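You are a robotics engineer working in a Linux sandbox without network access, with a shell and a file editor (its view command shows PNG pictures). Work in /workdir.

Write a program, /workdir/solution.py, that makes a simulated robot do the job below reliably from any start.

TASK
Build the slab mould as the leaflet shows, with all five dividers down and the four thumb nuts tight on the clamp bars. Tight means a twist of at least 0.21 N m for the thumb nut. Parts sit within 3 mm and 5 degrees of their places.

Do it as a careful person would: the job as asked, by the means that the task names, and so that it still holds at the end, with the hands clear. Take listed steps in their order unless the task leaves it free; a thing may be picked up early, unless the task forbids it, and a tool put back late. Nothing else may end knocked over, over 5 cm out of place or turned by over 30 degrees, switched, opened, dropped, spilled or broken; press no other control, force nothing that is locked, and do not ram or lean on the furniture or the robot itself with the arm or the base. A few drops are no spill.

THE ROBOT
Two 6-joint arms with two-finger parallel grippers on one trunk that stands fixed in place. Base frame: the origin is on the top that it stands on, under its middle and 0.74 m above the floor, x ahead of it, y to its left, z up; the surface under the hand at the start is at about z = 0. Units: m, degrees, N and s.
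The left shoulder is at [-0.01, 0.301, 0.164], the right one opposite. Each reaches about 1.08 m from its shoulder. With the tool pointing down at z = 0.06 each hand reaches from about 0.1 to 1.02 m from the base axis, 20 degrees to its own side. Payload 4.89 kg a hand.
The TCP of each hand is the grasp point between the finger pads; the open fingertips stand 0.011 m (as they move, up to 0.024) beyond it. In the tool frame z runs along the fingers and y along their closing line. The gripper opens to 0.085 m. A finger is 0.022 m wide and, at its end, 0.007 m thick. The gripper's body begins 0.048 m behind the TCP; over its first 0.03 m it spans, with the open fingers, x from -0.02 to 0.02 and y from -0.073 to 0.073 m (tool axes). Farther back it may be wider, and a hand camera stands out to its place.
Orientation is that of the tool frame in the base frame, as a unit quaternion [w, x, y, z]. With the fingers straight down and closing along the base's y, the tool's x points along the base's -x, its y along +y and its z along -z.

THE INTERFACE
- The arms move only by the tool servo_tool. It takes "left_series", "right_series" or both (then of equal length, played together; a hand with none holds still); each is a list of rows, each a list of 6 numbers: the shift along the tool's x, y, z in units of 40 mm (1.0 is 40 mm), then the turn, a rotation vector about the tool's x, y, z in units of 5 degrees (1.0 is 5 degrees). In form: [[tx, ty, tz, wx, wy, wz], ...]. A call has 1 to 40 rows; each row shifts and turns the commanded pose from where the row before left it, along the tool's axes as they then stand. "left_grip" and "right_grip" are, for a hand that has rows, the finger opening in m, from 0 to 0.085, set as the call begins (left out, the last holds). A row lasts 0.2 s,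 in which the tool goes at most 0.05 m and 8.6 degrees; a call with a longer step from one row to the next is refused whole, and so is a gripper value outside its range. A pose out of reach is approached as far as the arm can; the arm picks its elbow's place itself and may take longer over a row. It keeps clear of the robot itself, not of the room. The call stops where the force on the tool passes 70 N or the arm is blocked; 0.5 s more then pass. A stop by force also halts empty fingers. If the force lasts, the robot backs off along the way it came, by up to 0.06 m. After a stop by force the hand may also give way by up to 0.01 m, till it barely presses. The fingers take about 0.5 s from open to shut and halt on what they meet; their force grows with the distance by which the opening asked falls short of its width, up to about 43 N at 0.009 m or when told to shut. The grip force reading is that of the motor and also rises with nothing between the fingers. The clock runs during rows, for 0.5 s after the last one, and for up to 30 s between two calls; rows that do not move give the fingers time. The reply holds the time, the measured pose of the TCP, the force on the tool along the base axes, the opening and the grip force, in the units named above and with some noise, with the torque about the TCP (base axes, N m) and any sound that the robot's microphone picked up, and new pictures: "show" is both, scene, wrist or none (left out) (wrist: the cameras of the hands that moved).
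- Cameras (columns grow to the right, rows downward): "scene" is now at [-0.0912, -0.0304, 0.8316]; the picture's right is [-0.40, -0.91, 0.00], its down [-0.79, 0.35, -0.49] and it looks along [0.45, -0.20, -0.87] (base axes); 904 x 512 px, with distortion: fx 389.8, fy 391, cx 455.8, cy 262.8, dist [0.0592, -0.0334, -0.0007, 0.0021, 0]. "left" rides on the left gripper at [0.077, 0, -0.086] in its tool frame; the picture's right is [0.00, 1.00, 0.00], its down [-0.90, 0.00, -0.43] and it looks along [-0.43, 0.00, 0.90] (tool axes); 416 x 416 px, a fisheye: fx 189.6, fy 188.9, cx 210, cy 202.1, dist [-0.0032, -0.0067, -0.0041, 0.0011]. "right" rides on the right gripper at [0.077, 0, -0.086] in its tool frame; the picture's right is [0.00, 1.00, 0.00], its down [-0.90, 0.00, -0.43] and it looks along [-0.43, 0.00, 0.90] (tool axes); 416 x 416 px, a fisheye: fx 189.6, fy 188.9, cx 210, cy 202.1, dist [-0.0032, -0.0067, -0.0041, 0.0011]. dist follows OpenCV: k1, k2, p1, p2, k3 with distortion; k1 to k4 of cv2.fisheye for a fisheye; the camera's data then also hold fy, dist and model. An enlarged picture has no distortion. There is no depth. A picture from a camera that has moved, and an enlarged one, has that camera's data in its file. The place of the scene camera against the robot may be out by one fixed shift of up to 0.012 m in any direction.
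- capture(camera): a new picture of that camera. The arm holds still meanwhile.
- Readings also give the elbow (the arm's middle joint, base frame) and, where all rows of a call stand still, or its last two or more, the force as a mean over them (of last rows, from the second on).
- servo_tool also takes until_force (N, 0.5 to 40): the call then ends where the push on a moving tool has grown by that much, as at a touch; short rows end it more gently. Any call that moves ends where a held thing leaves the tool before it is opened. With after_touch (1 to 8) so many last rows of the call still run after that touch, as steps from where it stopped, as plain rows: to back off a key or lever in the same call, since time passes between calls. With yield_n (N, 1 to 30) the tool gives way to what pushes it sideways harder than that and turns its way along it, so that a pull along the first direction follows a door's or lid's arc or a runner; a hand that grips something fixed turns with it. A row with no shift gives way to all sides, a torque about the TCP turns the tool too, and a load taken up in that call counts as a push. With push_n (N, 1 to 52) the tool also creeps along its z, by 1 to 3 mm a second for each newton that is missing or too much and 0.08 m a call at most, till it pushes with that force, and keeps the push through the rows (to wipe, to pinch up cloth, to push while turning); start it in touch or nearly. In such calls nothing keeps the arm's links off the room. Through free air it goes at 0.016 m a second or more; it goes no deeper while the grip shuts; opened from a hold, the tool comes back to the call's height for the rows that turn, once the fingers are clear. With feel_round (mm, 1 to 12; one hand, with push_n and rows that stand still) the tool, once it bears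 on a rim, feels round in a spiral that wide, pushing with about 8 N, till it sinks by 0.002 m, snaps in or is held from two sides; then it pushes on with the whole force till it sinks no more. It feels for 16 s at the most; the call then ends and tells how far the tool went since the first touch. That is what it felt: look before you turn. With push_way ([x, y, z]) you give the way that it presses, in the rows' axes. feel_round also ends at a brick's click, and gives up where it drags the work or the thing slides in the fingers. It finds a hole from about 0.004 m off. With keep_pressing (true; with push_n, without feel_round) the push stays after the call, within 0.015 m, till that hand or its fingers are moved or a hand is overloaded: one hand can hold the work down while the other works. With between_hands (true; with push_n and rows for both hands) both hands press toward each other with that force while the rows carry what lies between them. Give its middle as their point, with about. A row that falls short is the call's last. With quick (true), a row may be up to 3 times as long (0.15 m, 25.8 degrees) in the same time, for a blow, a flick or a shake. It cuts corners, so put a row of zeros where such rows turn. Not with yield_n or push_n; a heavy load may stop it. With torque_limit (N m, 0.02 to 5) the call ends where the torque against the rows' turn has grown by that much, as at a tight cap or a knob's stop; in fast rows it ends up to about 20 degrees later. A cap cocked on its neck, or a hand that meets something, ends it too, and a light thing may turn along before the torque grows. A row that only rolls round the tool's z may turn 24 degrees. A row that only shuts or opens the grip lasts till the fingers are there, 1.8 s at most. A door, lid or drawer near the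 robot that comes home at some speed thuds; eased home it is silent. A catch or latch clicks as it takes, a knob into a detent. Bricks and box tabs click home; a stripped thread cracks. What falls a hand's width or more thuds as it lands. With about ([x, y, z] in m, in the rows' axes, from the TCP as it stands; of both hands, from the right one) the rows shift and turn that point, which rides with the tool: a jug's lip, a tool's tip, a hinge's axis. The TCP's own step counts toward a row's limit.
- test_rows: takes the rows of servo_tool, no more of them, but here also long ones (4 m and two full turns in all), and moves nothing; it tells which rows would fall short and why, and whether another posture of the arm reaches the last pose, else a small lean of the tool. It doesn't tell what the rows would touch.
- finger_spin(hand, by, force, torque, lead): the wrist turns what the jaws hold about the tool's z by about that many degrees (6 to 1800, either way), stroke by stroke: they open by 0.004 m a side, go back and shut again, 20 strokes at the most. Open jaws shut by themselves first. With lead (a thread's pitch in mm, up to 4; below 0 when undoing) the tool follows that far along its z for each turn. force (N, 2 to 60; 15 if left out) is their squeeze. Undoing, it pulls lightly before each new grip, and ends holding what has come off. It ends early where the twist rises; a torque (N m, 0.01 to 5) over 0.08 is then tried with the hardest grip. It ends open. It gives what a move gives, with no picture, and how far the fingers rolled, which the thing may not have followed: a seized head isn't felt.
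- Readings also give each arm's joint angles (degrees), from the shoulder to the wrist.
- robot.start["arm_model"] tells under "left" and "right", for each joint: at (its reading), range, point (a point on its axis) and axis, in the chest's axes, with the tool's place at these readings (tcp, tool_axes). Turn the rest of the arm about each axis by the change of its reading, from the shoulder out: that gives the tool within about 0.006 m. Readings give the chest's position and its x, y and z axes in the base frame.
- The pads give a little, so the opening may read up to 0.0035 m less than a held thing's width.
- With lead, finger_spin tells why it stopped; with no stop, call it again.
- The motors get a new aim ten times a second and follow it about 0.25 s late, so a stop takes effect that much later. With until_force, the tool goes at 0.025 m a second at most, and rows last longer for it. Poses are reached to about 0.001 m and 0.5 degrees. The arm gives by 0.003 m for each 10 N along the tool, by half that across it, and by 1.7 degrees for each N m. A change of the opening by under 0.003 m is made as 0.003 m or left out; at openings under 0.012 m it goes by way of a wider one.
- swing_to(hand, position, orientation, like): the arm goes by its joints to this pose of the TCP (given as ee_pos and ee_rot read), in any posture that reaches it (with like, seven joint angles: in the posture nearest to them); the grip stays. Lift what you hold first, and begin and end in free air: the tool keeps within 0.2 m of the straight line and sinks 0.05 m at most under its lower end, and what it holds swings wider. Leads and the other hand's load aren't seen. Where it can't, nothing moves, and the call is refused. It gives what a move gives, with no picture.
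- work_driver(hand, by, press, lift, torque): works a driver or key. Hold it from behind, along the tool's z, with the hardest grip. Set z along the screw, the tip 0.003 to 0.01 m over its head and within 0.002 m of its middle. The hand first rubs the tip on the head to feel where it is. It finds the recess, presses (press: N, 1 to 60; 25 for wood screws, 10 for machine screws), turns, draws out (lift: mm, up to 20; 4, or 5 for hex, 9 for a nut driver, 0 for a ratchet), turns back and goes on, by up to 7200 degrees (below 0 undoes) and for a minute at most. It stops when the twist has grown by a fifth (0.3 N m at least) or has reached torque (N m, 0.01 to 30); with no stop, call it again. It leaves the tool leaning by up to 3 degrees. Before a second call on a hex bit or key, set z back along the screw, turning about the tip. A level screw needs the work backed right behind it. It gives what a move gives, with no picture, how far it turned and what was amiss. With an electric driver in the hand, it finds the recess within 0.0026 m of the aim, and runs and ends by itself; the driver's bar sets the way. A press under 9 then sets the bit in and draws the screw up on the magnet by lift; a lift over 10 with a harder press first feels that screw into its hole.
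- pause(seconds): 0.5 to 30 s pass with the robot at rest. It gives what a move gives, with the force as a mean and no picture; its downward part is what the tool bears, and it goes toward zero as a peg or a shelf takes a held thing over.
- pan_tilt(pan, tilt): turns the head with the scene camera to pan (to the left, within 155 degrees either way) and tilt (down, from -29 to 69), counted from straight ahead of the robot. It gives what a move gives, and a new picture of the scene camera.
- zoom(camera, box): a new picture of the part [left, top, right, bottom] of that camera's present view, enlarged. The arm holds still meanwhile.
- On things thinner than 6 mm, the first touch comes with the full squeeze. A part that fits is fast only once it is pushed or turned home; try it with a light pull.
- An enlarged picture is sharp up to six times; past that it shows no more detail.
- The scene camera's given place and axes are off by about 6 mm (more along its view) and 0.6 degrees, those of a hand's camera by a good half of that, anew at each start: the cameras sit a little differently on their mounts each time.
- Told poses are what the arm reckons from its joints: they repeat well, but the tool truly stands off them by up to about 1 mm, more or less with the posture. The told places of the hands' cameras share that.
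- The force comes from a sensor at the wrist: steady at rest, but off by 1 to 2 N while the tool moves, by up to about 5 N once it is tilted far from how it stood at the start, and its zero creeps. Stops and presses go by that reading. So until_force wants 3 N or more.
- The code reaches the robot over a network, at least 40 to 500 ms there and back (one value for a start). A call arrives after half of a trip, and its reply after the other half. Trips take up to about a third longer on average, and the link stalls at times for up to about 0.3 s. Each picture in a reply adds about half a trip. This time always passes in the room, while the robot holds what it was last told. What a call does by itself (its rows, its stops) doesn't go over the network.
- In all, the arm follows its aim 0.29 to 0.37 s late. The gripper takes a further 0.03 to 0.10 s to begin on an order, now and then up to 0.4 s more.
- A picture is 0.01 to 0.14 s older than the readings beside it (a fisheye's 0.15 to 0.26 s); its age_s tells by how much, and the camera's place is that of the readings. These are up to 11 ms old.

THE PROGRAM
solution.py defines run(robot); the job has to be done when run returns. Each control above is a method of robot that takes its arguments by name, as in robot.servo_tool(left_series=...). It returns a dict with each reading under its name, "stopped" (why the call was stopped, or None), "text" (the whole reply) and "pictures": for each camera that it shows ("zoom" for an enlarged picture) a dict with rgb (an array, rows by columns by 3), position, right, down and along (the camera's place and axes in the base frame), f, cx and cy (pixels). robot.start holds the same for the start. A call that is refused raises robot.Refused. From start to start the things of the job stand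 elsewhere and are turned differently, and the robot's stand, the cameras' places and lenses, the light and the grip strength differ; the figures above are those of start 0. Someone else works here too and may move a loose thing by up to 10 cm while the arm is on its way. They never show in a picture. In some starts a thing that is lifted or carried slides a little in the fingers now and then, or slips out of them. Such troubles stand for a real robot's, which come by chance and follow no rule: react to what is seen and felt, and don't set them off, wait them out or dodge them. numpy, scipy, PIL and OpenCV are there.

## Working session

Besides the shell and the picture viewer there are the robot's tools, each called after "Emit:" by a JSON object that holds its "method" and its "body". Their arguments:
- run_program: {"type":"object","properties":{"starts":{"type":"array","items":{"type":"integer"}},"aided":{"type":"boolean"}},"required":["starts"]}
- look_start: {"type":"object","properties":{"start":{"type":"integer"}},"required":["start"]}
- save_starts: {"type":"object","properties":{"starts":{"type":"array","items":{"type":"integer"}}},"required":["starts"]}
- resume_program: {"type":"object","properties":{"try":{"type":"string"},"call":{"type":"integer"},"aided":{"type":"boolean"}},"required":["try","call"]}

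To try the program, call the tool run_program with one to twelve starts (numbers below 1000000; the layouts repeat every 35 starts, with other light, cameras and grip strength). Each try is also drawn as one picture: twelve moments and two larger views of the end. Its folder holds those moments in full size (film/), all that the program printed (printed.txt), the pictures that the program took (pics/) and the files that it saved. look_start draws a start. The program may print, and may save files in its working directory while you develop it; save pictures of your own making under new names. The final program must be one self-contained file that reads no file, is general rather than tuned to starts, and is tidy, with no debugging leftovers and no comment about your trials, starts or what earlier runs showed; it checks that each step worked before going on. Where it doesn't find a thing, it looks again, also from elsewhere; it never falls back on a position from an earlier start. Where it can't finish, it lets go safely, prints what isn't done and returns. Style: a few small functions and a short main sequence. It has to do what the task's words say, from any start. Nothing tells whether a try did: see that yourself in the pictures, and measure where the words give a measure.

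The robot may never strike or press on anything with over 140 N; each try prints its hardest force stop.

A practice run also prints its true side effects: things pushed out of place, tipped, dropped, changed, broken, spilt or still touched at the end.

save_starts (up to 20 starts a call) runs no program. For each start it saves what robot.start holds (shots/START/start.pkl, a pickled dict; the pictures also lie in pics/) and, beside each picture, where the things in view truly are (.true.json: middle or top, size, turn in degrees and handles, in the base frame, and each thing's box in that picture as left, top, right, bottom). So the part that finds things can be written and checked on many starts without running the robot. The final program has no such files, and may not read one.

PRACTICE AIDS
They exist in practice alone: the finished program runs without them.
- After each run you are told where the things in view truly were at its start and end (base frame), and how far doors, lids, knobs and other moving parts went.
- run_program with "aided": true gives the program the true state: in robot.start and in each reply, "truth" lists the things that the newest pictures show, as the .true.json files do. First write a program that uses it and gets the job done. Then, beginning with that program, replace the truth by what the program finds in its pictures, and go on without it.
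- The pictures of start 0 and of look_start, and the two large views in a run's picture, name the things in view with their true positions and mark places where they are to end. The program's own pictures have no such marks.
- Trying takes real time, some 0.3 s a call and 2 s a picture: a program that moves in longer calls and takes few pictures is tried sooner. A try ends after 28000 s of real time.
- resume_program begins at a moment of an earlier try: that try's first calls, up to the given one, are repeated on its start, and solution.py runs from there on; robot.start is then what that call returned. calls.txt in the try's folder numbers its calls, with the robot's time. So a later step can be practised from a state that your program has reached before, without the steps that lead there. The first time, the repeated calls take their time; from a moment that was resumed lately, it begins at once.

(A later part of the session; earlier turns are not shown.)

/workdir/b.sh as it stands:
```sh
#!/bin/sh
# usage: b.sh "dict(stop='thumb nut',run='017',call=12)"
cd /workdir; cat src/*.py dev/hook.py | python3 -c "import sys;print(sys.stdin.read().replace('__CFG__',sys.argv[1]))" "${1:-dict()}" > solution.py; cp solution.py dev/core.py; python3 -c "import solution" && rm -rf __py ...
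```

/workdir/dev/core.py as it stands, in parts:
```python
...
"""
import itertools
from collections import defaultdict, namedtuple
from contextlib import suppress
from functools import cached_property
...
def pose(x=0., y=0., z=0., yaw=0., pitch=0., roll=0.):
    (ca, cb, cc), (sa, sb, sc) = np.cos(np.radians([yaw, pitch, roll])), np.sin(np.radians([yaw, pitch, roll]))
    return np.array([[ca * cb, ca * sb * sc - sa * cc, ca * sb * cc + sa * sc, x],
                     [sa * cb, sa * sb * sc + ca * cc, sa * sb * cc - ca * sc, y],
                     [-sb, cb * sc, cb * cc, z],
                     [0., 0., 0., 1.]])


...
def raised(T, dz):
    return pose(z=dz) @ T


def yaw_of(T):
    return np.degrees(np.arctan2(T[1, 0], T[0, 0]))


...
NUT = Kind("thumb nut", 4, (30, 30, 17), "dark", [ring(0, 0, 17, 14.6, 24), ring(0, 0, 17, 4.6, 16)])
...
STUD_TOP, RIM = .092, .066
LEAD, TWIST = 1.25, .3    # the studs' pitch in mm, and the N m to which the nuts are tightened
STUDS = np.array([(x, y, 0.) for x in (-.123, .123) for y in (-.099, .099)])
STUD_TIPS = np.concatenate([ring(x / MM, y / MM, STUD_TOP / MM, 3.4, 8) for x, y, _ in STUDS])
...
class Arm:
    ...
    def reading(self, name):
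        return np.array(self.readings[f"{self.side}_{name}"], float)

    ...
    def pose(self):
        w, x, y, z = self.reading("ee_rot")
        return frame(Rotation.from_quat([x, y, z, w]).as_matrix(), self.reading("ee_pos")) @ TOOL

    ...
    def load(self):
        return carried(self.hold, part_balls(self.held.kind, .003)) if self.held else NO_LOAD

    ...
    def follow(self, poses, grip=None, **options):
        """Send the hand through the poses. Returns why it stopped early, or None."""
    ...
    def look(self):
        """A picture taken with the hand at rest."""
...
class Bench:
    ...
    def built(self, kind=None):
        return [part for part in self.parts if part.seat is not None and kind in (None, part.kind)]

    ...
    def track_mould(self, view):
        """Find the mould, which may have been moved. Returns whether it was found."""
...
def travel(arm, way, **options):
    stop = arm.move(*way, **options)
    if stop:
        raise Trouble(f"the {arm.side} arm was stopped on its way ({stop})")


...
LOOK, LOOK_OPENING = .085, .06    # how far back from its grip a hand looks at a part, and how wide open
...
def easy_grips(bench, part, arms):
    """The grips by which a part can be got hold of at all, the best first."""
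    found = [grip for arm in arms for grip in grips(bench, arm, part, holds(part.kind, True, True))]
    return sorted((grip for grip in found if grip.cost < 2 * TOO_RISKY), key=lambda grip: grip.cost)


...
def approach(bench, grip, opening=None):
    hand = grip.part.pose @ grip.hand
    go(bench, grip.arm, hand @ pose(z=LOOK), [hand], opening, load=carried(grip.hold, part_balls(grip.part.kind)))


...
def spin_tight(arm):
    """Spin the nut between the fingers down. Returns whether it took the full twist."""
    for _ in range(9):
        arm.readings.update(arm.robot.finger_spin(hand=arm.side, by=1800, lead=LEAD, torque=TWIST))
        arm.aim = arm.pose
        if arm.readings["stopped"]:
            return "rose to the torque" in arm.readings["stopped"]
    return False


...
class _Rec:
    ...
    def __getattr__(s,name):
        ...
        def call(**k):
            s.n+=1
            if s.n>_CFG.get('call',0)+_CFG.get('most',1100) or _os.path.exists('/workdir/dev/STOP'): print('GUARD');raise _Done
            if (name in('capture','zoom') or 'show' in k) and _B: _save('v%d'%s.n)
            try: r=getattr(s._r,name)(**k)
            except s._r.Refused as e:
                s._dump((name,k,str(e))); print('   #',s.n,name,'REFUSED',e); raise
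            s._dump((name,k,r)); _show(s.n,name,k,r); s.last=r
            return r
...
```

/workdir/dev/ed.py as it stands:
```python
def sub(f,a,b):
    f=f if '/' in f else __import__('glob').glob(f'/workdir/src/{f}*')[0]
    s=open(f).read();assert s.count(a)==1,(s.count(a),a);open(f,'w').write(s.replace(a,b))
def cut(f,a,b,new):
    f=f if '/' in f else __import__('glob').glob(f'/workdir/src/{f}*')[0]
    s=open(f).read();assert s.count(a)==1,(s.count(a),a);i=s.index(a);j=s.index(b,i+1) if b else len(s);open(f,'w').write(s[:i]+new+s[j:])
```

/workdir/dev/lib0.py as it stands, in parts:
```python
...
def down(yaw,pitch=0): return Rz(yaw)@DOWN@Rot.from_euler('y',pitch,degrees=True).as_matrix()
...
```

```bash
cd /workdir; cat > /tmp/a.py <<'E'
import pickle,glob,sys
for run in ('041_start96','042_start96'):
    f=open(f'/workdir/runs/{run}/rec.pkl','rb');n=0
    while True:
        try: e=pickle.load(f)
        except EOFError: break
        if e[0]=='finger_spin':
            print(run,n,e[1],e[2]['text'][:700].replace('\n',' | '));print()
        n+=1
E
python3 /tmp/a.py | tail -40
```

```text
041_start96 475 {'hand': 'right', 'by': 1800, 'lead': 1.25, 'torque': 0.3} time_s: 1209.6 | left_ee_pos: [0.4401, 0.4092, 0.3806] | left_ee_rot: [0.0, 0.0, 1.0, 0.001] | left_wrist_force: [-0.6, -0.6, 0.5] | left_mean force: [-0.45, -0.81, 0.43] | left_moment: [0.12, -0.07, -0.02] | left_gripper_width: 0.0853 | left_finger_force: 0.1 | left_joint angles: [-18.9, -18.1, 0.0, 100.1, 82.0, 90.1, -18.9] | left_elbow: [-0.0628, 0.3711, 0.5678] | right_ee_pos: [0.425, -0.3102, 0.1099] | right_ee_rot: [0.002, 0.981, 0.192, 0.001] | right_wrist_force: [-0.4, 0.0, 0.2] | right_mean force: [-0.59, -0.56, -0.04] | right_moment: [-0.03, -0.04, 0.01] | right_gripper_width: 0.0443 | right_finger_force: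 0.1 | right_joint angles: [-3.8, -7.9, 0.0, 134.5, 126.7, 90.1, 154.2] | right_elbow: [0.0019, -0.409, 0.5852] | ch

041_start96 476 {'hand': 'right', 'by': 1800, 'lead': 1.25, 'torque': 0.3} time_s: 1272.3 | left_ee_pos: [0.4401, 0.4092, 0.3806] | left_ee_rot: [0.0, 0.0, 1.0, 0.001] | left_wrist_force: [-0.3, -0.6, 0.5] | left_mean force: [-0.46, -0.78, 0.45] | left_moment: [0.13, -0.05, 0.0] | left_gripper_width: 0.0853 | left_finger_force: 0.1 | left_joint angles: [-18.9, -18.1, 0.0, 100.1, 82.0, 90.1, -18.9] | left_elbow: [-0.0628, 0.3711, 0.5678] | right_ee_pos: [0.4244, -0.3094, 0.1066] | right_ee_rot: [0.003, 0.98, 0.199, -0.004] | right_wrist_force: [-0.1, -0.7, 0.4] | right_mean force: [0.01, -0.8, 0.38] | right_moment: [0.09, 0.0, 0.01] | right_gripper_width: 0.044 | right_finger_force: 0.0 | right_joint angles: [-3.4, -7.3, 0.0, 134.4, 126.8, 90.4, 153.7] | right_elbow: [0.0059, -0.4099, 0.5861] | chest po

041_start96 477 {'hand': 'right', 'by': 1800, 'lead': 1.25, 'torque': 0.3} time_s: 1307.9 | left_ee_pos: [0.4401, 0.4092, 0.3806] | left_ee_rot: [0.0, 0.0, 1.0, 0.001] | left_wrist_force: [-0.6, -0.9, 0.5] | left_mean force: [-0.43, -0.85, 0.45] | left_moment: [0.15, -0.08, 0.0] | left_gripper_width: 0.0853 | left_finger_force: 0.0 | left_joint angles: [-18.9, -18.1, 0.0, 100.1, 82.0, 90.1, -18.9] | left_elbow: [-0.0628, 0.3711, 0.5678] | right_ee_pos: [0.4238, -0.3089, 0.1051] | right_ee_rot: [-0.004, 0.06, 0.998, 0.0] | right_wrist_force: [0.1, -0.4, -0.3] | right_mean force: [-0.25, -0.32, 0.01] | right_moment: [0.04, 0.04, 0.01] | right_gripper_width: 0.0443 | right_finger_force: 0.1 | right_joint angles: [-3.6, -7.2, 0.0, 134.6, 126.8, 90.0, 3.3] | right_elbow: [0.0071, -0.4102, 0.586] | chest pos

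041_start96 503 {'hand': 'left', 'by': 1800, 'lead': 1.25, 'torque': 0.3} time_s: 1432.6 | left_ee_pos: [0.2251, -0.314, 0.1085] | left_ee_rot: [0.001, 0.946, -0.324, -0.003] | left_wrist_force: [0.2, -0.8, 0.4] | left_mean force: [0.06, -0.6, 0.32] | left_moment: [0.14, 0.04, -0.02] | left_gripper_width: 0.0418 | left_finger_force: 0.0 | left_joint angles: [66.9, 40.1, 0.0, 70.6, 110.6, 89.7, -150.8] | left_elbow: [0.161, 0.165, 0.489] | right_ee_pos: [0.2527, -0.1903, 0.6197] | right_ee_rot: [-0.001, -0.257, 0.966, -0.001] | right_wrist_force: [0.3, -0.2, -0.2] | right_mean force: [0.25, -0.14, 0.08] | right_moment: [-0.01, 0.02, -0.01] | right_gripper_width: 0.0605 | right_finger_force: 0.0 | right_joint angles: [23.6, -13.6, 0.0, 57.0, 43.3, 90.1, -6.3] | right_elbow: [-0.0352, -0.4539, 0.5771] | 

041_start96 504 {'hand': 'left', 'by': 1800, 'lead': 1.25, 'torque': 0.3} time_s: 1494.9 | left_ee_pos: [0.2261, -0.3128, 0.1061] | left_ee_rot: [-0.005, 0.948, -0.317, -0.001] | left_wrist_force: [-0.1, -0.3, -0.1] | left_mean force: [0.03, -0.17, 0.02] | left_moment: [0.06, -0.01, -0.02] | left_gripper_width: 0.0418 | left_finger_force: 0.0 | left_joint angles: [67.0, 40.3, 0.0, 70.4, 110.2, 90.2, -149.9] | left_elbow: [0.161, 0.164, 0.4879] | right_ee_pos: [0.2527, -0.1903, 0.6197] | right_ee_rot: [-0.001, -0.257, 0.966, -0.001] | right_wrist_force: [0.3, -0.1, 0.0] | right_mean force: [0.2, -0.17, -0.02] | right_moment: [-0.02, 0.03, -0.01] | right_gripper_width: 0.0605 | right_finger_force: 0.0 | right_joint angles: [23.6, -13.6, 0.0, 57.0, 43.3, 90.1, -6.3] | right_elbow: [-0.0352, -0.4539, 0.

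041_start96 505 {'hand': 'left', 'by': 1800, 'lead': 1.25, 'torque': 0.3} time_s: 1529.2 | left_ee_pos: [0.2266, -0.3132, 0.105] | left_ee_rot: [-0.003, 0.657, 0.754, 0.004] | left_wrist_force: [0.1, -0.3, 0.7] | left_mean force: [0.05, -0.27, 0.45] | left_moment: [0.07, 0.05, -0.01] | left_gripper_width: 0.0425 | left_finger_force: 0.0 | left_joint angles: [67.0, 40.4, 0.0, 70.4, 110.3, 90.2, -15.2] | left_elbow: [0.161, 0.1631, 0.487] | right_ee_pos: [0.2527, -0.1903, 0.6197] | right_ee_rot: [-0.001, -0.257, 0.966, -0.001] | right_wrist_force: [0.0, -0.3, 0.3] | right_mean force: [0.22, -0.18, 0.16] | right_moment: [0.0, -0.01, 0.0] | right_gripper_width: 0.0605 | right_finger_force: 0.0 | right_joint angles: [23.6, -13.6, 0.0, 57.0, 43.3, 90.1, -6.3] | right_elbow: [-0.0352, -0.4539, 0.5771] | ches

041_start96 582 {'hand': 'right', 'by': 1800, 'lead': 1.25, 'torque': 0.3} time_s: 1731.2 | left_ee_pos: [0.2037, 0.026, 0.3798] | left_ee_rot: [-0.001, 0.423, 0.906, -0.001] | left_wrist_force: [-0.5, -0.5, 0.3] | left_mean force: [-0.53, -0.24, 0.44] | left_moment: [0.1, -0.08, -0.01] | left_gripper_width: 0.0595 | left_finger_force: 0.0 | left_joint angles: [51.2, -12.5, 0.0, 96.2, 83.6, 89.8, 1.1] | left_elbow: [-0.003, 0.487, 0.5791] | right_ee_pos: [0.4357, -0.2543, 0.111] | right_ee_rot: [-0.002, 0.96, 0.279, 0.008] | right_wrist_force: [0.1, -0.2, 0.8] | right_mean force: [-0.12, -0.08, 0.76] | right_moment: [-0.01, 0.01, 0.03] | right_gripper_width: 0.0418 | right_finger_force: 0.1 | right_joint angles: [4.5, -3.9, 0.0, 131.0, 128.0, 89.5, 152.1] | right_elbow: [0.031, -0.4152, 0.5882] | chest

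041_start96 583 {'hand': 'right', 'by': 1800, 'lead': 1.25, 'torque': 0.3} time_s: 1793.8 | left_ee_pos: [0.2037, 0.026, 0.3798] | left_ee_rot: [-0.001, 0.423, 0.906, -0.001] | left_wrist_force: [-0.4, 0.0, 0.6] | left_mean force: [-0.48, -0.17, 0.43] | left_moment: [0.02, -0.05, -0.01] | left_gripper_width: 0.0595 | left_finger_force: 0.1 | left_joint angles: [51.2, -12.5, 0.0, 96.2, 83.6, 89.8, 1.1] | left_elbow: [-0.003, 0.487, 0.5791] | right_ee_pos: [0.4358, -0.2544, 0.107] | right_ee_rot: [0.005, 0.958, 0.286, 0.006] | right_wrist_force: [0.0, -0.3, 1.0] | right_mean force: [0.03, -0.32, 0.79] | right_moment: [-0.01, 0.03, 0.01] | right_gripper_width: 0.0418 | right_finger_force: 0.0 | right_joint angles: [5.0, -3.2, 0.0, 131.1, 128.6, 90.4, 151.8] | right_elbow: [0.035, -0.4152, 0.588] | chest p

041_start96 584 {'hand': 'right', 'by': 1800, 'lead': 1.25, 'torque': 0.3} time_s: 1828.0 | left_ee_pos: [0.2037, 0.026, 0.3798] | left_ee_rot: [-0.001, 0.423, 0.906, -0.001] | left_wrist_force: [-0.5, -0.3, 0.4] | left_mean force: [-0.57, -0.13, 0.46] | left_moment: [0.07, -0.07, -0.01] | left_gripper_width: 0.0595 | left_finger_force: 0.0 | left_joint angles: [51.2, -12.5, 0.0, 96.2, 83.6, 89.8, 1.1] | left_elbow: [-0.003, 0.487, 0.5791] | right_ee_pos: [0.4363, -0.2541, 0.1059] | right_ee_rot: [0.007, 0.098, 0.995, -0.003] | right_wrist_force: [0.0, -0.7, 0.4] | right_mean force: [-0.06, -0.84, 0.19] | right_moment: [0.06, 0.03, 0.02] | right_gripper_width: 0.0418 | right_finger_force: 0.0 | right_joint angles: [5.1, -3.0, 0.0, 131.1, 128.8, 90.5, 16.2] | right_elbow: [0.0369, -0.415, 0.588] | chest

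041_start96 609 {'hand': 'right', 'by': 1800, 'lead': 1.25, 'torque': 0.3} time_s: 1937.7 | left_ee_pos: [0.2037, 0.026, 0.3798] | left_ee_rot: [-0.002, 0.424, 0.906, -0.001] | left_wrist_force: [-0.4, -0.4, 0.5] | left_mean force: [-0.57, -0.12, 0.37] | left_moment: [0.06, -0.05, 0.0] | left_gripper_width: 0.0595 | left_finger_force: 0.0 | left_joint angles: [51.2, -12.5, 0.0, 96.2, 83.6, 89.8, 1.1] | left_elbow: [-0.003, 0.487, 0.5791] | right_ee_pos: [0.2858, -0.3849, 0.1151] | right_ee_rot: [0.005, 1.0, 0.018, -0.006] | right_wrist_force: [0.2, 0.0, 0.4] | right_mean force: [0.08, 0.03, 0.01] | right_moment: [-0.06, 0.05, 0.03] | right_gripper_width: 0.0453 | right_finger_force: 0.0 | right_joint angles: [-25.9, -41.7, 0.0, 150.1, 108.0, 90.9, 152.1] | right_elbow: [-0.1912, -0.29, 0.4809] | chest 

041_start96 610 {'hand': 'right', 'by': 1800, 'lead': 1.25, 'torque': 0.3} time_s: 2001.9 | left_ee_pos: [0.2037, 0.026, 0.3798] | left_ee_rot: [-0.002, 0.424, 0.906, -0.001] | left_wrist_force: [-0.7, -0.2, 0.3] | left_mean force: [-0.56, -0.23, 0.36] | left_moment: [0.04, -0.09, 0.01] | left_gripper_width: 0.0595 | left_finger_force: 0.0 | left_joint angles: [51.2, -12.5, 0.0, 96.2, 83.6, 89.8, 1.1] | left_elbow: [-0.003, 0.487, 0.5791] | right_ee_pos: [0.2853, -0.3852, 0.1103] | right_ee_rot: [-0.003, 1.0, 0.016, -0.007] | right_wrist_force: [0.1, -0.2, 0.0] | right_mean force: [-0.11, -0.24, 0.01] | right_moment: [-0.02, 0.05, 0.04] | right_gripper_width: 0.0453 | right_finger_force: 0.1 | right_joint angles: [-27.1, -41.7, 0.0, 150.7, 108.2, 90.1, 151.1] | right_elbow: [-0.1881, -0.2849, 0.4819]

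041_start96 611 {'hand': 'right', 'by': 1800, 'lead': 1.25, 'torque': 0.3} time_s: 2037.1 | left_ee_pos: [0.2037, 0.026, 0.3798] | left_ee_rot: [-0.002, 0.424, 0.906, -0.001] | left_wrist_force: [-0.3, -0.2, 0.5] | left_mean force: [-0.48, -0.25, 0.44] | left_moment: [0.04, -0.03, 0.01] | left_gripper_width: 0.0595 | left_finger_force: 0.1 | left_joint angles: [51.2, -12.5, 0.0, 96.2, 83.6, 89.8, 1.1] | left_elbow: [-0.003, 0.487, 0.5791] | right_ee_pos: [0.2848, -0.3856, 0.1099] | right_ee_rot: [-0.003, 0.319, 0.948, 0.0] | right_wrist_force: [0.4, 0.1, -0.2] | right_mean force: [0.39, -0.04, -0.06] | right_moment: [-0.03, 0.07, 0.02] | right_gripper_width: 0.0453 | right_finger_force: 0.1 | right_joint angles: [-27.4, -42.4, 0.0, 151.0, 108.4, 90.0, 9.8] | right_elbow: [-0.1912, -0.282, 0.478] | ches

042_start96 6 {'hand': 'left', 'by': 60, 'lead': 1.25, 'torque': 0.21} time_s: 2071.0 | left_ee_pos: [0.1235, -0.1985, 0.1069] | left_ee_rot: [-0.002, 0.693, 0.721, 0.001] | left_wrist_force: [0.0, -0.2, 0.6] | left_mean force: [-0.18, -0.16, 0.45] | left_moment: [0.03, 0.03, 0.0] | left_gripper_width: 0.0453 | left_finger_force: 0.0 | left_joint angles: [71.7, 23.9, 0.0, 97.3, 121.0, 90.0, -16.1] | left_elbow: [0.1081, 0.254, 0.552] | right_ee_pos: [0.0601, -0.8396, 0.3795] | right_ee_rot: [0.0, 0.819, 0.574, -0.001] | right_wrist_force: [-0.1, 0.3, 0.2] | right_mean force: [-0.1, 0.22, 0.01] | right_moment: [-0.08, 0.03, 0.04] | right_gripper_width: 0.0601 | right_finger_force: 0.0 | right_joint angles: [-108.6, -12.5, 0.0, 96.3, 83.9, 90.0, 1.2] | right_elbow: [0.096, -0.3349, 0.579] | chest pos

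042_start96 12 {'hand': 'left', 'by': 60, 'lead': 1.25, 'torque': 0.21} time_s: 2091.4 | left_ee_pos: [0.2739, -0.0699, 0.1071] | left_ee_rot: [-0.001, 0.492, 0.87, 0.0] | left_wrist_force: [-0.2, 0.1, 0.8] | left_mean force: [-0.2, 0.01, 0.74] | left_moment: [-0.01, 0.0, 0.01] | left_gripper_width: 0.0431 | left_finger_force: 0.1 | left_joint angles: [51.9, 13.5, 0.0, 112.1, 125.5, 90.0, -7.1] | left_elbow: [0.1157, 0.3381, 0.577] | right_ee_pos: [0.0601, -0.8396, 0.3795] | right_ee_rot: [0.0, 0.819, 0.574, -0.001] | right_wrist_force: [0.1, 0.3, 0.0] | right_mean force: [0.08, 0.31, -0.05] | right_moment: [-0.09, 0.07, 0.03] | right_gripper_width: 0.0601 | right_finger_force: 0.0 | right_joint angles: [-108.6, -12.5, 0.0, 96.3, 83.9, 90.0, 1.2] | right_elbow: [0.096, -0.3349, 0.579] | chest positi

042_start96 19 {'hand': 'left', 'by': 60, 'lead': 1.25, 'torque': 0.21} time_s: 2119.1 | left_ee_pos: [0.2835, -0.3857, 0.1075] | left_ee_rot: [-0.003, 0.668, 0.744, -0.001] | left_wrist_force: [0.1, 0.2, 0.5] | left_mean force: [0.12, -0.05, 0.32] | left_moment: [-0.01, 0.03, 0.0] | left_gripper_width: 0.0453 | left_finger_force: 0.2 | left_joint angles: [65.2, 53.2, 0.0, 46.9, 99.8, 89.8, -18.7] | left_elbow: [0.1958, 0.1079, 0.4191] | right_ee_pos: [0.2896, -0.2263, 0.6191] | right_ee_rot: [0.001, -0.173, 0.985, -0.001] | right_wrist_force: [-0.1, 0.0, 0.2] | right_mean force: [-0.11, -0.14, 0.01] | right_moment: [-0.07, 0.0, 0.02] | right_gripper_width: 0.0601 | right_finger_force: 0.0 | right_joint angles: [13.7, -13.8, 0.0, 57.4, 43.6, 90.1, -6.2] | right_elbow: [-0.04, -0.4371, 0.5769] | ches

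042_start96 25 {'hand': 'left', 'by': 60, 'lead': 1.25, 'torque': 0.21} time_s: 2140.3 | left_ee_pos: [0.4347, -0.2569, 0.1069] | left_ee_rot: [0.0, 0.473, 0.881, -0.001] | left_wrist_force: [0.2, -0.4, 0.5] | left_mean force: [0.35, -0.32, 0.39] | left_moment: [0.06, 0.03, 0.0] | left_gripper_width: 0.0431 | left_finger_force: 0.0 | left_joint angles: [51.0, 43.1, 0.0, 65.5, 108.7, 89.9, -5.5] | left_elbow: [0.2369, 0.1899, 0.474] | right_ee_pos: [0.2896, -0.2263, 0.6191] | right_ee_rot: [0.001, -0.173, 0.985, -0.001] | right_wrist_force: [-0.1, -0.1, 0.0] | right_mean force: [-0.08, -0.13, -0.07] | right_moment: [-0.05, -0.01, 0.02] | right_gripper_width: 0.0601 | right_finger_force: 0.0 | right_joint angles: [13.7, -13.8, 0.0, 57.4, 43.6, 90.1, -6.2] | right_elbow: [-0.04, -0.4371, 0.5769] | ches
```

```bash
cd /workdir; sed -n 1,40p runs/043_start96/o.txt | cut -c1-200
```

```text
   # 618 t2051 R 17  [59.6 -839.7 379.3 | -110.0 0.3 0.0] F -0.3 0.1 -0.4 M -0.09 0.0 0.03 w60.1  
   # 619 t2053 L 7 grip=0.06 [122.3 -199.0 192.0 | -69.3 0.1 -0.1] F 0.0 0.2 0.2 M -0.02 0.02 0.01 w59.5  
   # 620 t2054 L 1 LOOK [122.7 -198.9 191.9 | -69.3 -0.1 -0.1] F 0.18 -0.08 0.44 M 0.05 0.07 0.02 w59.5  
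      mould 0.88 [279.3 -228.3 0.0 | 130.6 0.0 0.0] s0(0.5 -1.0 0.0) s1(-0.6 -0.7 -0.2) e1(2.6 -0.3 0.4) e0(-2.5 -2.6 0.4) l0(0.0 0.5 0.2) l1(-0.0 2.0 0.2)
   # 621 t2055 L 2 grip=0.044 [124.0 -199.0 147.5 | -69.3 -0.1 -0.1] F 0.0 -0.3 0.4 M 0.07 0.02 0.01 w43.7  
   # 622 t2058 L 1 until_force=8 [124.1 -199.1 106.8 | -69.3 -0.1 -0.1] F 0.1 -0.4 1.0 M 0.07 0.01 0.01 w43.7  
   # 623 t2060 L 1 grip=0.0 [123.7 -199.1 106.8 | -69.4 -0.1 -0.1] F -0.47 -0.25 0.85 M -0.05 0.12 -0.02 w29.5  
   # 624 t2061 L 1  [123.7 -199.1 106.8 | -69.4 -0.1 -0.1] F -0.18 -0.07 0.82 M 0.01 -0.02 -0.09 w29.5  
   # 625 t2062 L 1  [123.7 -199.1 106.7 | -69.4 0.0 -0.2] F -0.16 -0.03 0.77 M -0.01 0.15 0.02 w29.5  
   # 626 t2063 L 1  [123.7 -199.1 106.7 | -69.2 0.0 -0.2] F 0.3 1.0 1.4 M -0.02 0.11 -0.14 w29.5  
   # 627 t2064 L 1  [123.7 -199.1 106.7 | -68.9 -0.1 -0.1] F -0.1 -0.8 0.5 M 0.01 0.13 -0.16 w29.5  
   # 628 t2065 L 1  [123.7 -199.1 106.7 | -68.2 -0.1 -0.1] F -0.2 -0.4 0.4 M 0.01 -0.01 -0.24 w30.1  
   # 629 t2066 L 1  [123.7 -199.1 106.6 | -67.8 -0.1 -0.1] F -0.2 -0.6 0.4 M 0.01 0.13 -0.12 w30.1  
   # 630 t2067 L 1  [123.7 -199.1 106.6 | -67.6 -0.1 -0.2] F 0.2 0.9 1.5 M 0.03 0.04 -0.16 w30.1  
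   # 631 t2068 L 1  [123.7 -199.1 106.6 | -66.7 -0.1 -0.2] F -0.2 -0.9 0.3 M 0.02 0.03 -0.22 w30.1  
   # 632 t2069 L 1  [123.7 -199.1 106.5 | -66.4 -0.1 -0.2] F -0.5 -0.5 0.3 M 0.0 0.01 -0.19 w30.1  
   # 633 t2070 L 1  [123.7 -199.1 106.5 | -65.8 -0.1 -0.2] F -0.2 -0.6 0.7 M 0.07 -0.02 -0.23 w30.1  
   # 634 t2071 L 1  [123.7 -199.1 106.5 | -63.9 -0.1 -0.2] F -0.1 0.2 0.9 M -0.02 0.02 -0.19 w30.1  
   # 635 t2073 L 1  [123.8 -199.1 106.5 | -61.6 -0.1 -0.2] F -0.7 -0.8 0.7 M 0.0 -0.07 -0.11 w30.1  
   # 636 t2074 L 1  [123.8 -199.1 106.6 | -59.9 -0.1 -0.2] F 0.2 -0.3 0.5 M 0.09 -0.05 -0.15 w30.1  
   # 637 t2075 L 1  [123.8 -199.1 106.7 | -57.8 -0.1 -0.2] F 0.2 -0.2 0.7 M 0.04 0.02 -0.15 w30.1  
   # 638 t2076 L 1  [123.8 -199.1 106.8 | -55.9 -0.1 -0.2] F 0.4 0.3 0.7 M 0.03 0.05 -0.07 w29.5  
   # 639 t2077 L 1  [123.8 -199.1 106.9 | -53.7 -0.1 -0.2] F -0.1 -0.2 0.6 M 0.04 0.0 -0.1 w29.5  
LOOSEN 0.0:-0.09 0.0:0.02 0.2:-0.14 0.5:-0.16 1.2:-0.24 1.6:-0.12 1.8:-0.16 2.7:-0.22 3.0:-0.19 3.6:-0.23 5.5:-0.19 7.8:-0.11 9.5:-0.15 11.6:-0.15 13.5:-0.07 15.7:-0.10
   # 640 t2079 L 1 grip=0.044 [123.8 -199.1 106.9 | -53.7 -0.1 -0.2] F 0.29 -0.08 0.11 M 0.02 0.03 0.0 w43.7  
   # 641 t2081 L 2  [124.0 -199.0 192.2 | -53.7 -0.1 -0.2] F 0.2 0.0 0.0 M 0.0 0.06 0.0 w43.7  
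   # 642 t2083 L 5 grip=0.06 [275.1 -70.4 191.7 | -54.3 -0.1 -0.1] F -0.4 -0.2 0.3 M 0.05 -0.07 0.0 w59.5  
   # 643 t2084 L 1 LOOK [275.0 -70.4 191.8 | -54.3 0.1 0.1] F -0.36 -0.45 0.16 M 0.08 -0.04 0.0 w59.5  
      mould 0.83 [279.3 -227.7 0.0 | 130.5 0.0 0.0] s0(-0.0 -0.6 0.1) s1(0.6 -0.7 -0.2) e1(2.6 -0.3 0.4) e0(-2.5 -2.6 0.4) l0(0.0 0.5 0.2) l1(-0.0 2.0 0.2)
   # 644 t2085 L 2 grip=0.044 [274.6 -70.0 146.7 | -54.7 0.1 0.1] F -0.1 -0.5 1.0 M 0.06 0.01 0.01 w43.7  
   # 645 t2088 L 1 until_force=8 [274.6 -70.4 107.5 | -54.7 0.1 0.1] F -0.1 -0.1 0.7 M 0.01 -0.01 0.01 w43.7  
   # 646 t2089 L 1 grip=0.0 [274.2 -70.7 107.1 | -54.8 0.1 0.1] F -1.47 -1.75 1.03 M 0.01 -0.05 -0.06 w28.5  
   # 647 t2090 L 1  [274.2 -70.7 107.0 | -54.9 0.1 -0.1] F -1.91 -2.96 0.72 M 0.06 -0.07 -0.11 w28.5  
   # 648 t2091 L 1  [274.2 -70.7 107.0 | -54.9 0.0 0.0] F -1.8 -2.87 0.77 M -0.03 -0.01 -0.11 w28.5  
   # 649 t2092 L 1  [274.2 -70.6 107.0 | -54.5 -0.1 -0.1] F -1.8 -3.6 0.6 M 0.09 -0.06 -0.31 w28.5  
   # 650 t2093 L 1  [274.2 -70.6 107.0 | -54.0 -0.0 -0.3] F -2.0 -3.6 0.6 M 0.0 -0.02 -0.32 w28.5  
   # 651 t2094 L 1  [274.2 -70.6 107.0 | -53.7 -0.0 -0.3] F -1.9 -1.9 1.4 M -0.04 0.05 -0.09 w28.5  
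   # 652 t2095 L 1  [274.3 -70.5 107.0 | -53.1 -0.2 -0.3] F -1.8 -2.9 0.5 M 0.07 -0.08 -0.24 w28.5  
   # 653 t2096 L 1  [274.2 -70.5 107.0 | -52.5 -0.1 -0.2] F -1.5 -2.9 0.5 M -0.11 0.12 -0.27 w28.5  
   # 654 t2098 L 1  [274.2 -70.5 107.0 | -52.0 -0.1 -0.2] F -2.2 -3.8 0.3 M 0.03 -0.03 -0.26 w28.5  
```

```bash
cd /workdir; cat > /tmp/a.py <<'E'
import pickle,glob,sys
for run in sorted(glob.glob('/workdir/runs/041_*'))[:12]+['/workdir/runs/042_start96']:
    f=open(f'{run}/rec.pkl','rb');n=0;out=[]
    while True:
        try: e=pickle.load(f)
        except EOFError: break
        if e[0]=='finger_spin' and e[2]['stopped']:
            out.append(e[2]['text'].split('head pan')[1].split('\n',1)[1].replace('\n',' | '))
        n+=1
    print(run);print(*out[:1 if '042' not in run else 4],sep='\n')
E
python3 /tmp/a.py | cut -c1-420 | tail -12
cat > dev/x22.py <<'E'
def next_step(bench):
    def ty(arm,part):
        arm.look(); return _true(NUT,part.pose)
    for k,part in enumerate(bench.built(NUT)):
        grip=easy_grips(bench,part,bench.arms)[0];arm=grip.arm
        approach(bench,grip,LOOK_OPENING);bench.track_mould(arm.look())
        hand=part.pose@grip.hand
        travel(arm,[hand@pose(z=.04)],grip=.044,rest=1);travel(arm,[hand],until_force=8)
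        print('RES start',k,ty(arm,part))
        if k==2:
            arm.grip(0);M=[]
            for i in range(24):
                arm.follow([arm.aim@pose(yaw=0 if i<1 else -1 if i<9 else -6)]);M.append('%.1f:%.2f'%(yaw_of(inv(hand)@arm.pose),arm.reading('moment')[2]))
                if i%4==3: M.append(ty(arm,part))
            print('RES TIGHTEN',*M)
            arm.grip(.044)
        else:
            for tq in [(.3,.4,.5),(.45,.7),0,(1.,)][k]:
                r=arm.robot.finger_spin(hand=arm.side,by=360,lead=LEAD,torque=tq);arm.readings.update(r);arm.aim=arm.pose
                print('RES SPIN',tq,r['text'].split('head pan')[1].split('\n',1)[1].replace('\n',' | '),ty(arm,part))
        travel(arm,[raised(arm.aim,.085)])
    return None
E
./b.sh "dict(run='041_start96',call=617,code='x22.py')"
```

```text
fingers rolled: 231.0 | strokes: 4 | stopped: the twist at the wrist rose to the torque asked for
/workdir/runs/041_start60
fingers rolled: 244.0 | strokes: 4 | stopped: the twist at the wrist rose to the torque asked for
/workdir/runs/041_start91
fingers rolled: 204.0 | strokes: 4 | stopped: the twist at the wrist rose to the torque asked for
/workdir/runs/041_start96
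fingers rolled: 256.0 | strokes: 4 | stopped: the twist at the wrist rose to the torque asked for
/workdir/runs/042_start96
fingers rolled: 17.0 | strokes: 2 | stopped: the twist at the wrist rose to the torque asked for
fingers rolled: 0.0 | strokes: 2 | stopped: the twist at the wrist rose to the torque asked for
fingers rolled: 19.0 | strokes: 2 | stopped: the twist at the wrist rose to the torque asked for
fingers rolled: 7.0 | strokes: 2 | stopped: the twist at the wrist rose to the torque asked for
```

Emit:
{"method": "resume_program", "body": {"try": "041_start96", "call": 617, "aided": true}}

```text
start 96: the program ran to its end; ended at 2295 s after 72 calls; force stops 0; side effects: none; picture: runs/044_start96/film.png
truly, at the start (base frame, m): slab mould base middle [0.259, -0.466, 0.046], turned -92.0 degrees; side board middle [0.115, -0.257, 0.025], turned -178.0 degrees; end board middle [0.15, -0.145, 0.025], turned -13.0 degrees; clamp bar middle [0.276, -0.858, 0.006], turned -6.0 degrees; side board middle [0.396, -0.182, 0.025], turned -174.0 degrees; end board middle [0.379, -0.069, 0.025], turned -159.0 degrees; clamp bar middle [0.297, -0.927, 0.006], turned -7.0 degrees; long divider middle [0.29, -0.659, 0.028], turned 0.0 degrees; long divider middle [0.29, -0.692, 0.028], turned 0.0 degrees; cross divider middle [0.29, -0.725, 0.028], turned 0.0 degrees; cross divider middle [0.29, -0.758, 0.028], turned 0.0 degrees; cross divider middle [0.289, -0.791, 0.028], turned 0.0 degrees; thumb nut middle [0.176, -0.088, 0.009], turned 94.0 degrees; thumb nut middle [0.303, -0.275, 0.009], turned 65.0 degrees; thumb nut middle [0.585, -0.806, 0.009], turned 78.0 degrees; thumb nut middle [0.448, -0.823, 0.009], turned 119.0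 degrees
truly, at the end (base frame, m): slab mould base middle [0.279, -0.227, 0.046], turned -49.0 degrees; side board middle [0.205, -0.291, 0.041], turned -49.0 degrees; end board middle [0.358, -0.322, 0.041], turned 41.0 degrees; clamp bar middle [0.198, -0.135, 0.072], turned 41.0 degrees; side board middle [0.354, -0.164, 0.041], turned 131.0 degrees; end board middle [0.198, -0.135, 0.041], turned -139.0 degrees; clamp bar middle [0.359, -0.319, 0.072], turned 41.0 degrees; long divider middle [0.257, -0.248, 0.038], turned 131.0 degrees; long divider middle [0.3, -0.21, 0.038], turned -49.0 degrees; cross divider middle [0.317, -0.274, 0.038], turned 41.0 degrees; cross divider middle [0.279, -0.228, 0.038], turned 41.0 degrees; cross divider middle [0.24, -0.184, 0.038], turned 41.0 degrees; thumb nut middle [0.124, -0.198, 0.086], turned 113.0 degrees; thumb nut middle [0.274, -0.069, 0.086], turned 2.0 degrees; thumb nut middle [0.434, -0.255, 0.086], turned 100.0 degrees; thumb nut middle [0.284, -0.385, 0.086], turned 154.0 degrees
```

```bash
cd /workdir; grep RES runs/044_start96/o.txt
```

```text
RES start 0 [ 124. -199.   86.] yaw 116 tilt 0
RES SPIN 0.3 fingers rolled: 18.0 | strokes: 2 | stopped: the twist at the wrist rose to the torque asked for [ 124. -198.   86.] yaw 114 tilt 0
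RES SPIN 0.4 fingers rolled: 0.0 | strokes: 2 | stopped: the twist at the wrist rose to the torque asked for [ 124. -198.   86.] yaw 114 tilt 0
RES SPIN 0.5 fingers rolled: 156.0 | strokes: 4 | stopped: the twist at the wrist rose to the torque asked for [ 124. -198.   86.] yaw 113 tilt 0
RES start 1 [274. -69.  86.] yaw 9 tilt 0
RES SPIN 0.45 fingers rolled: 360.0 | strokes: 5 [274. -69.  86.] yaw 3 tilt 0
RES SPIN 0.7 fingers rolled: 360.0 | strokes: 4 [274. -69.  86.] yaw 2 tilt 0
RES start 2 [ 284. -385.   86.] yaw 164 tilt 0
RES TIGHTEN -0.5:-0.03 -0.8:0.15 -1.8:0.16 -2.8:0.14 [ 284. -385.   86.] yaw 164 tilt 0 -3.8:0.14 -5.0:0.13 -5.9:0.12 -6.9:0.11 [ 284. -385.   86.] yaw 164 tilt 0 -8.0:0.07 -14.4:-0.01 -19.5:0.35 -25.2:0.45 [ 284. -385.   86.] yaw 159 tilt 0 -31.5:0.41 -37.7:0.35 -43.7:0.30 -49.9:0.22 [ 284. -385.   86.] yaw 155 tilt 0 -55.8:0.15 -61.9:0.08 -68.3:-0.02 -73.6:0.38 [ 284. -385.   86.] yaw 155 tilt 0 -79.5:0.38 -85.8:0.27 -91.7:0.25 -97.6:0.22 [ 284. -385.   86.] yaw 154 tilt 0
RES start 3 [ 434. -256.   86.] yaw 101 tilt 0
RES SPIN 1.0 fingers rolled: 207.0 | strokes: 4 | stopped: it turns too hard, or the strokes slip, at about 0.33 N m [ 434. -255.   86.] yaw 100 tilt 0
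```

```bash
cd /workdir; cat > /tmp/e.py <<'E'
import sys; sys.path.insert(0,'/workdir/dev')
from ed import *
sub('10','import itertools\n','import itertools\nimport re\n')
sub('10','LEAD, TWIST = 1.25, .3    # the studs\' pitch in mm, and the N m to which the nuts are tightened\n',
 'LEAD = 1.25    # the studs\' pitch in mm\nTWIST, LEAST_TWIST = .3, .25    # the N m to which a nut is tightened, and what will do if the fingers slip before that\n')
sub('50','''    """Spin the nut between the fingers down. Returns whether it took the full twist."""
    for _ in range(9):
        arm.readings.update(arm.robot.finger_spin(hand=arm.side, by=1800, lead=LEAD, torque=TWIST))
        arm.aim = arm.pose
        if arm.readings["stopped"]:
            return "rose to the torque" in arm.readings["stopped"]
    return False
''','''    """Spin the nut between the fingers down. Returns whether it took enough twist."""
    for twist in 4 * [TWIST] + 5 * [LEAST_TWIST]:
        arm.readings.update(arm.robot.finger_spin(hand=arm.side, by=1800, lead=LEAD, torque=twist))
        arm.aim, stop = arm.pose, arm.readings["stopped"]
        if stop:
            return "rose to the torque" in stop or any(float(felt) >= LEAST_TWIST for felt in re.findall(r"([\\d.]+) N m", stop))
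    return False
''')
E
python3 /tmp/e.py; grep -n "TWIST" src/*.py; ./b.sh "dict(most=1400)"; python3 - <<'E'
import re
print(re.findall(r"([\d.]+) N m","it turns too hard, or the strokes slip, at about 0.33 N m"))
E
```

```text
src/10_parts.py:147:TWIST, LEAST_TWIST = .3, .25    # the N m to which a nut is tightened, and what will do if the fingers slip before that
src/50_job.py:390:    for twist in 4 * [TWIST] + 5 * [LEAST_TWIST]:
src/50_job.py:394:            return "rose to the torque" in stop or any(float(felt) >= LEAST_TWIST for felt in re.findall(r"([\d.]+) N m", stop))
['0.33']
```

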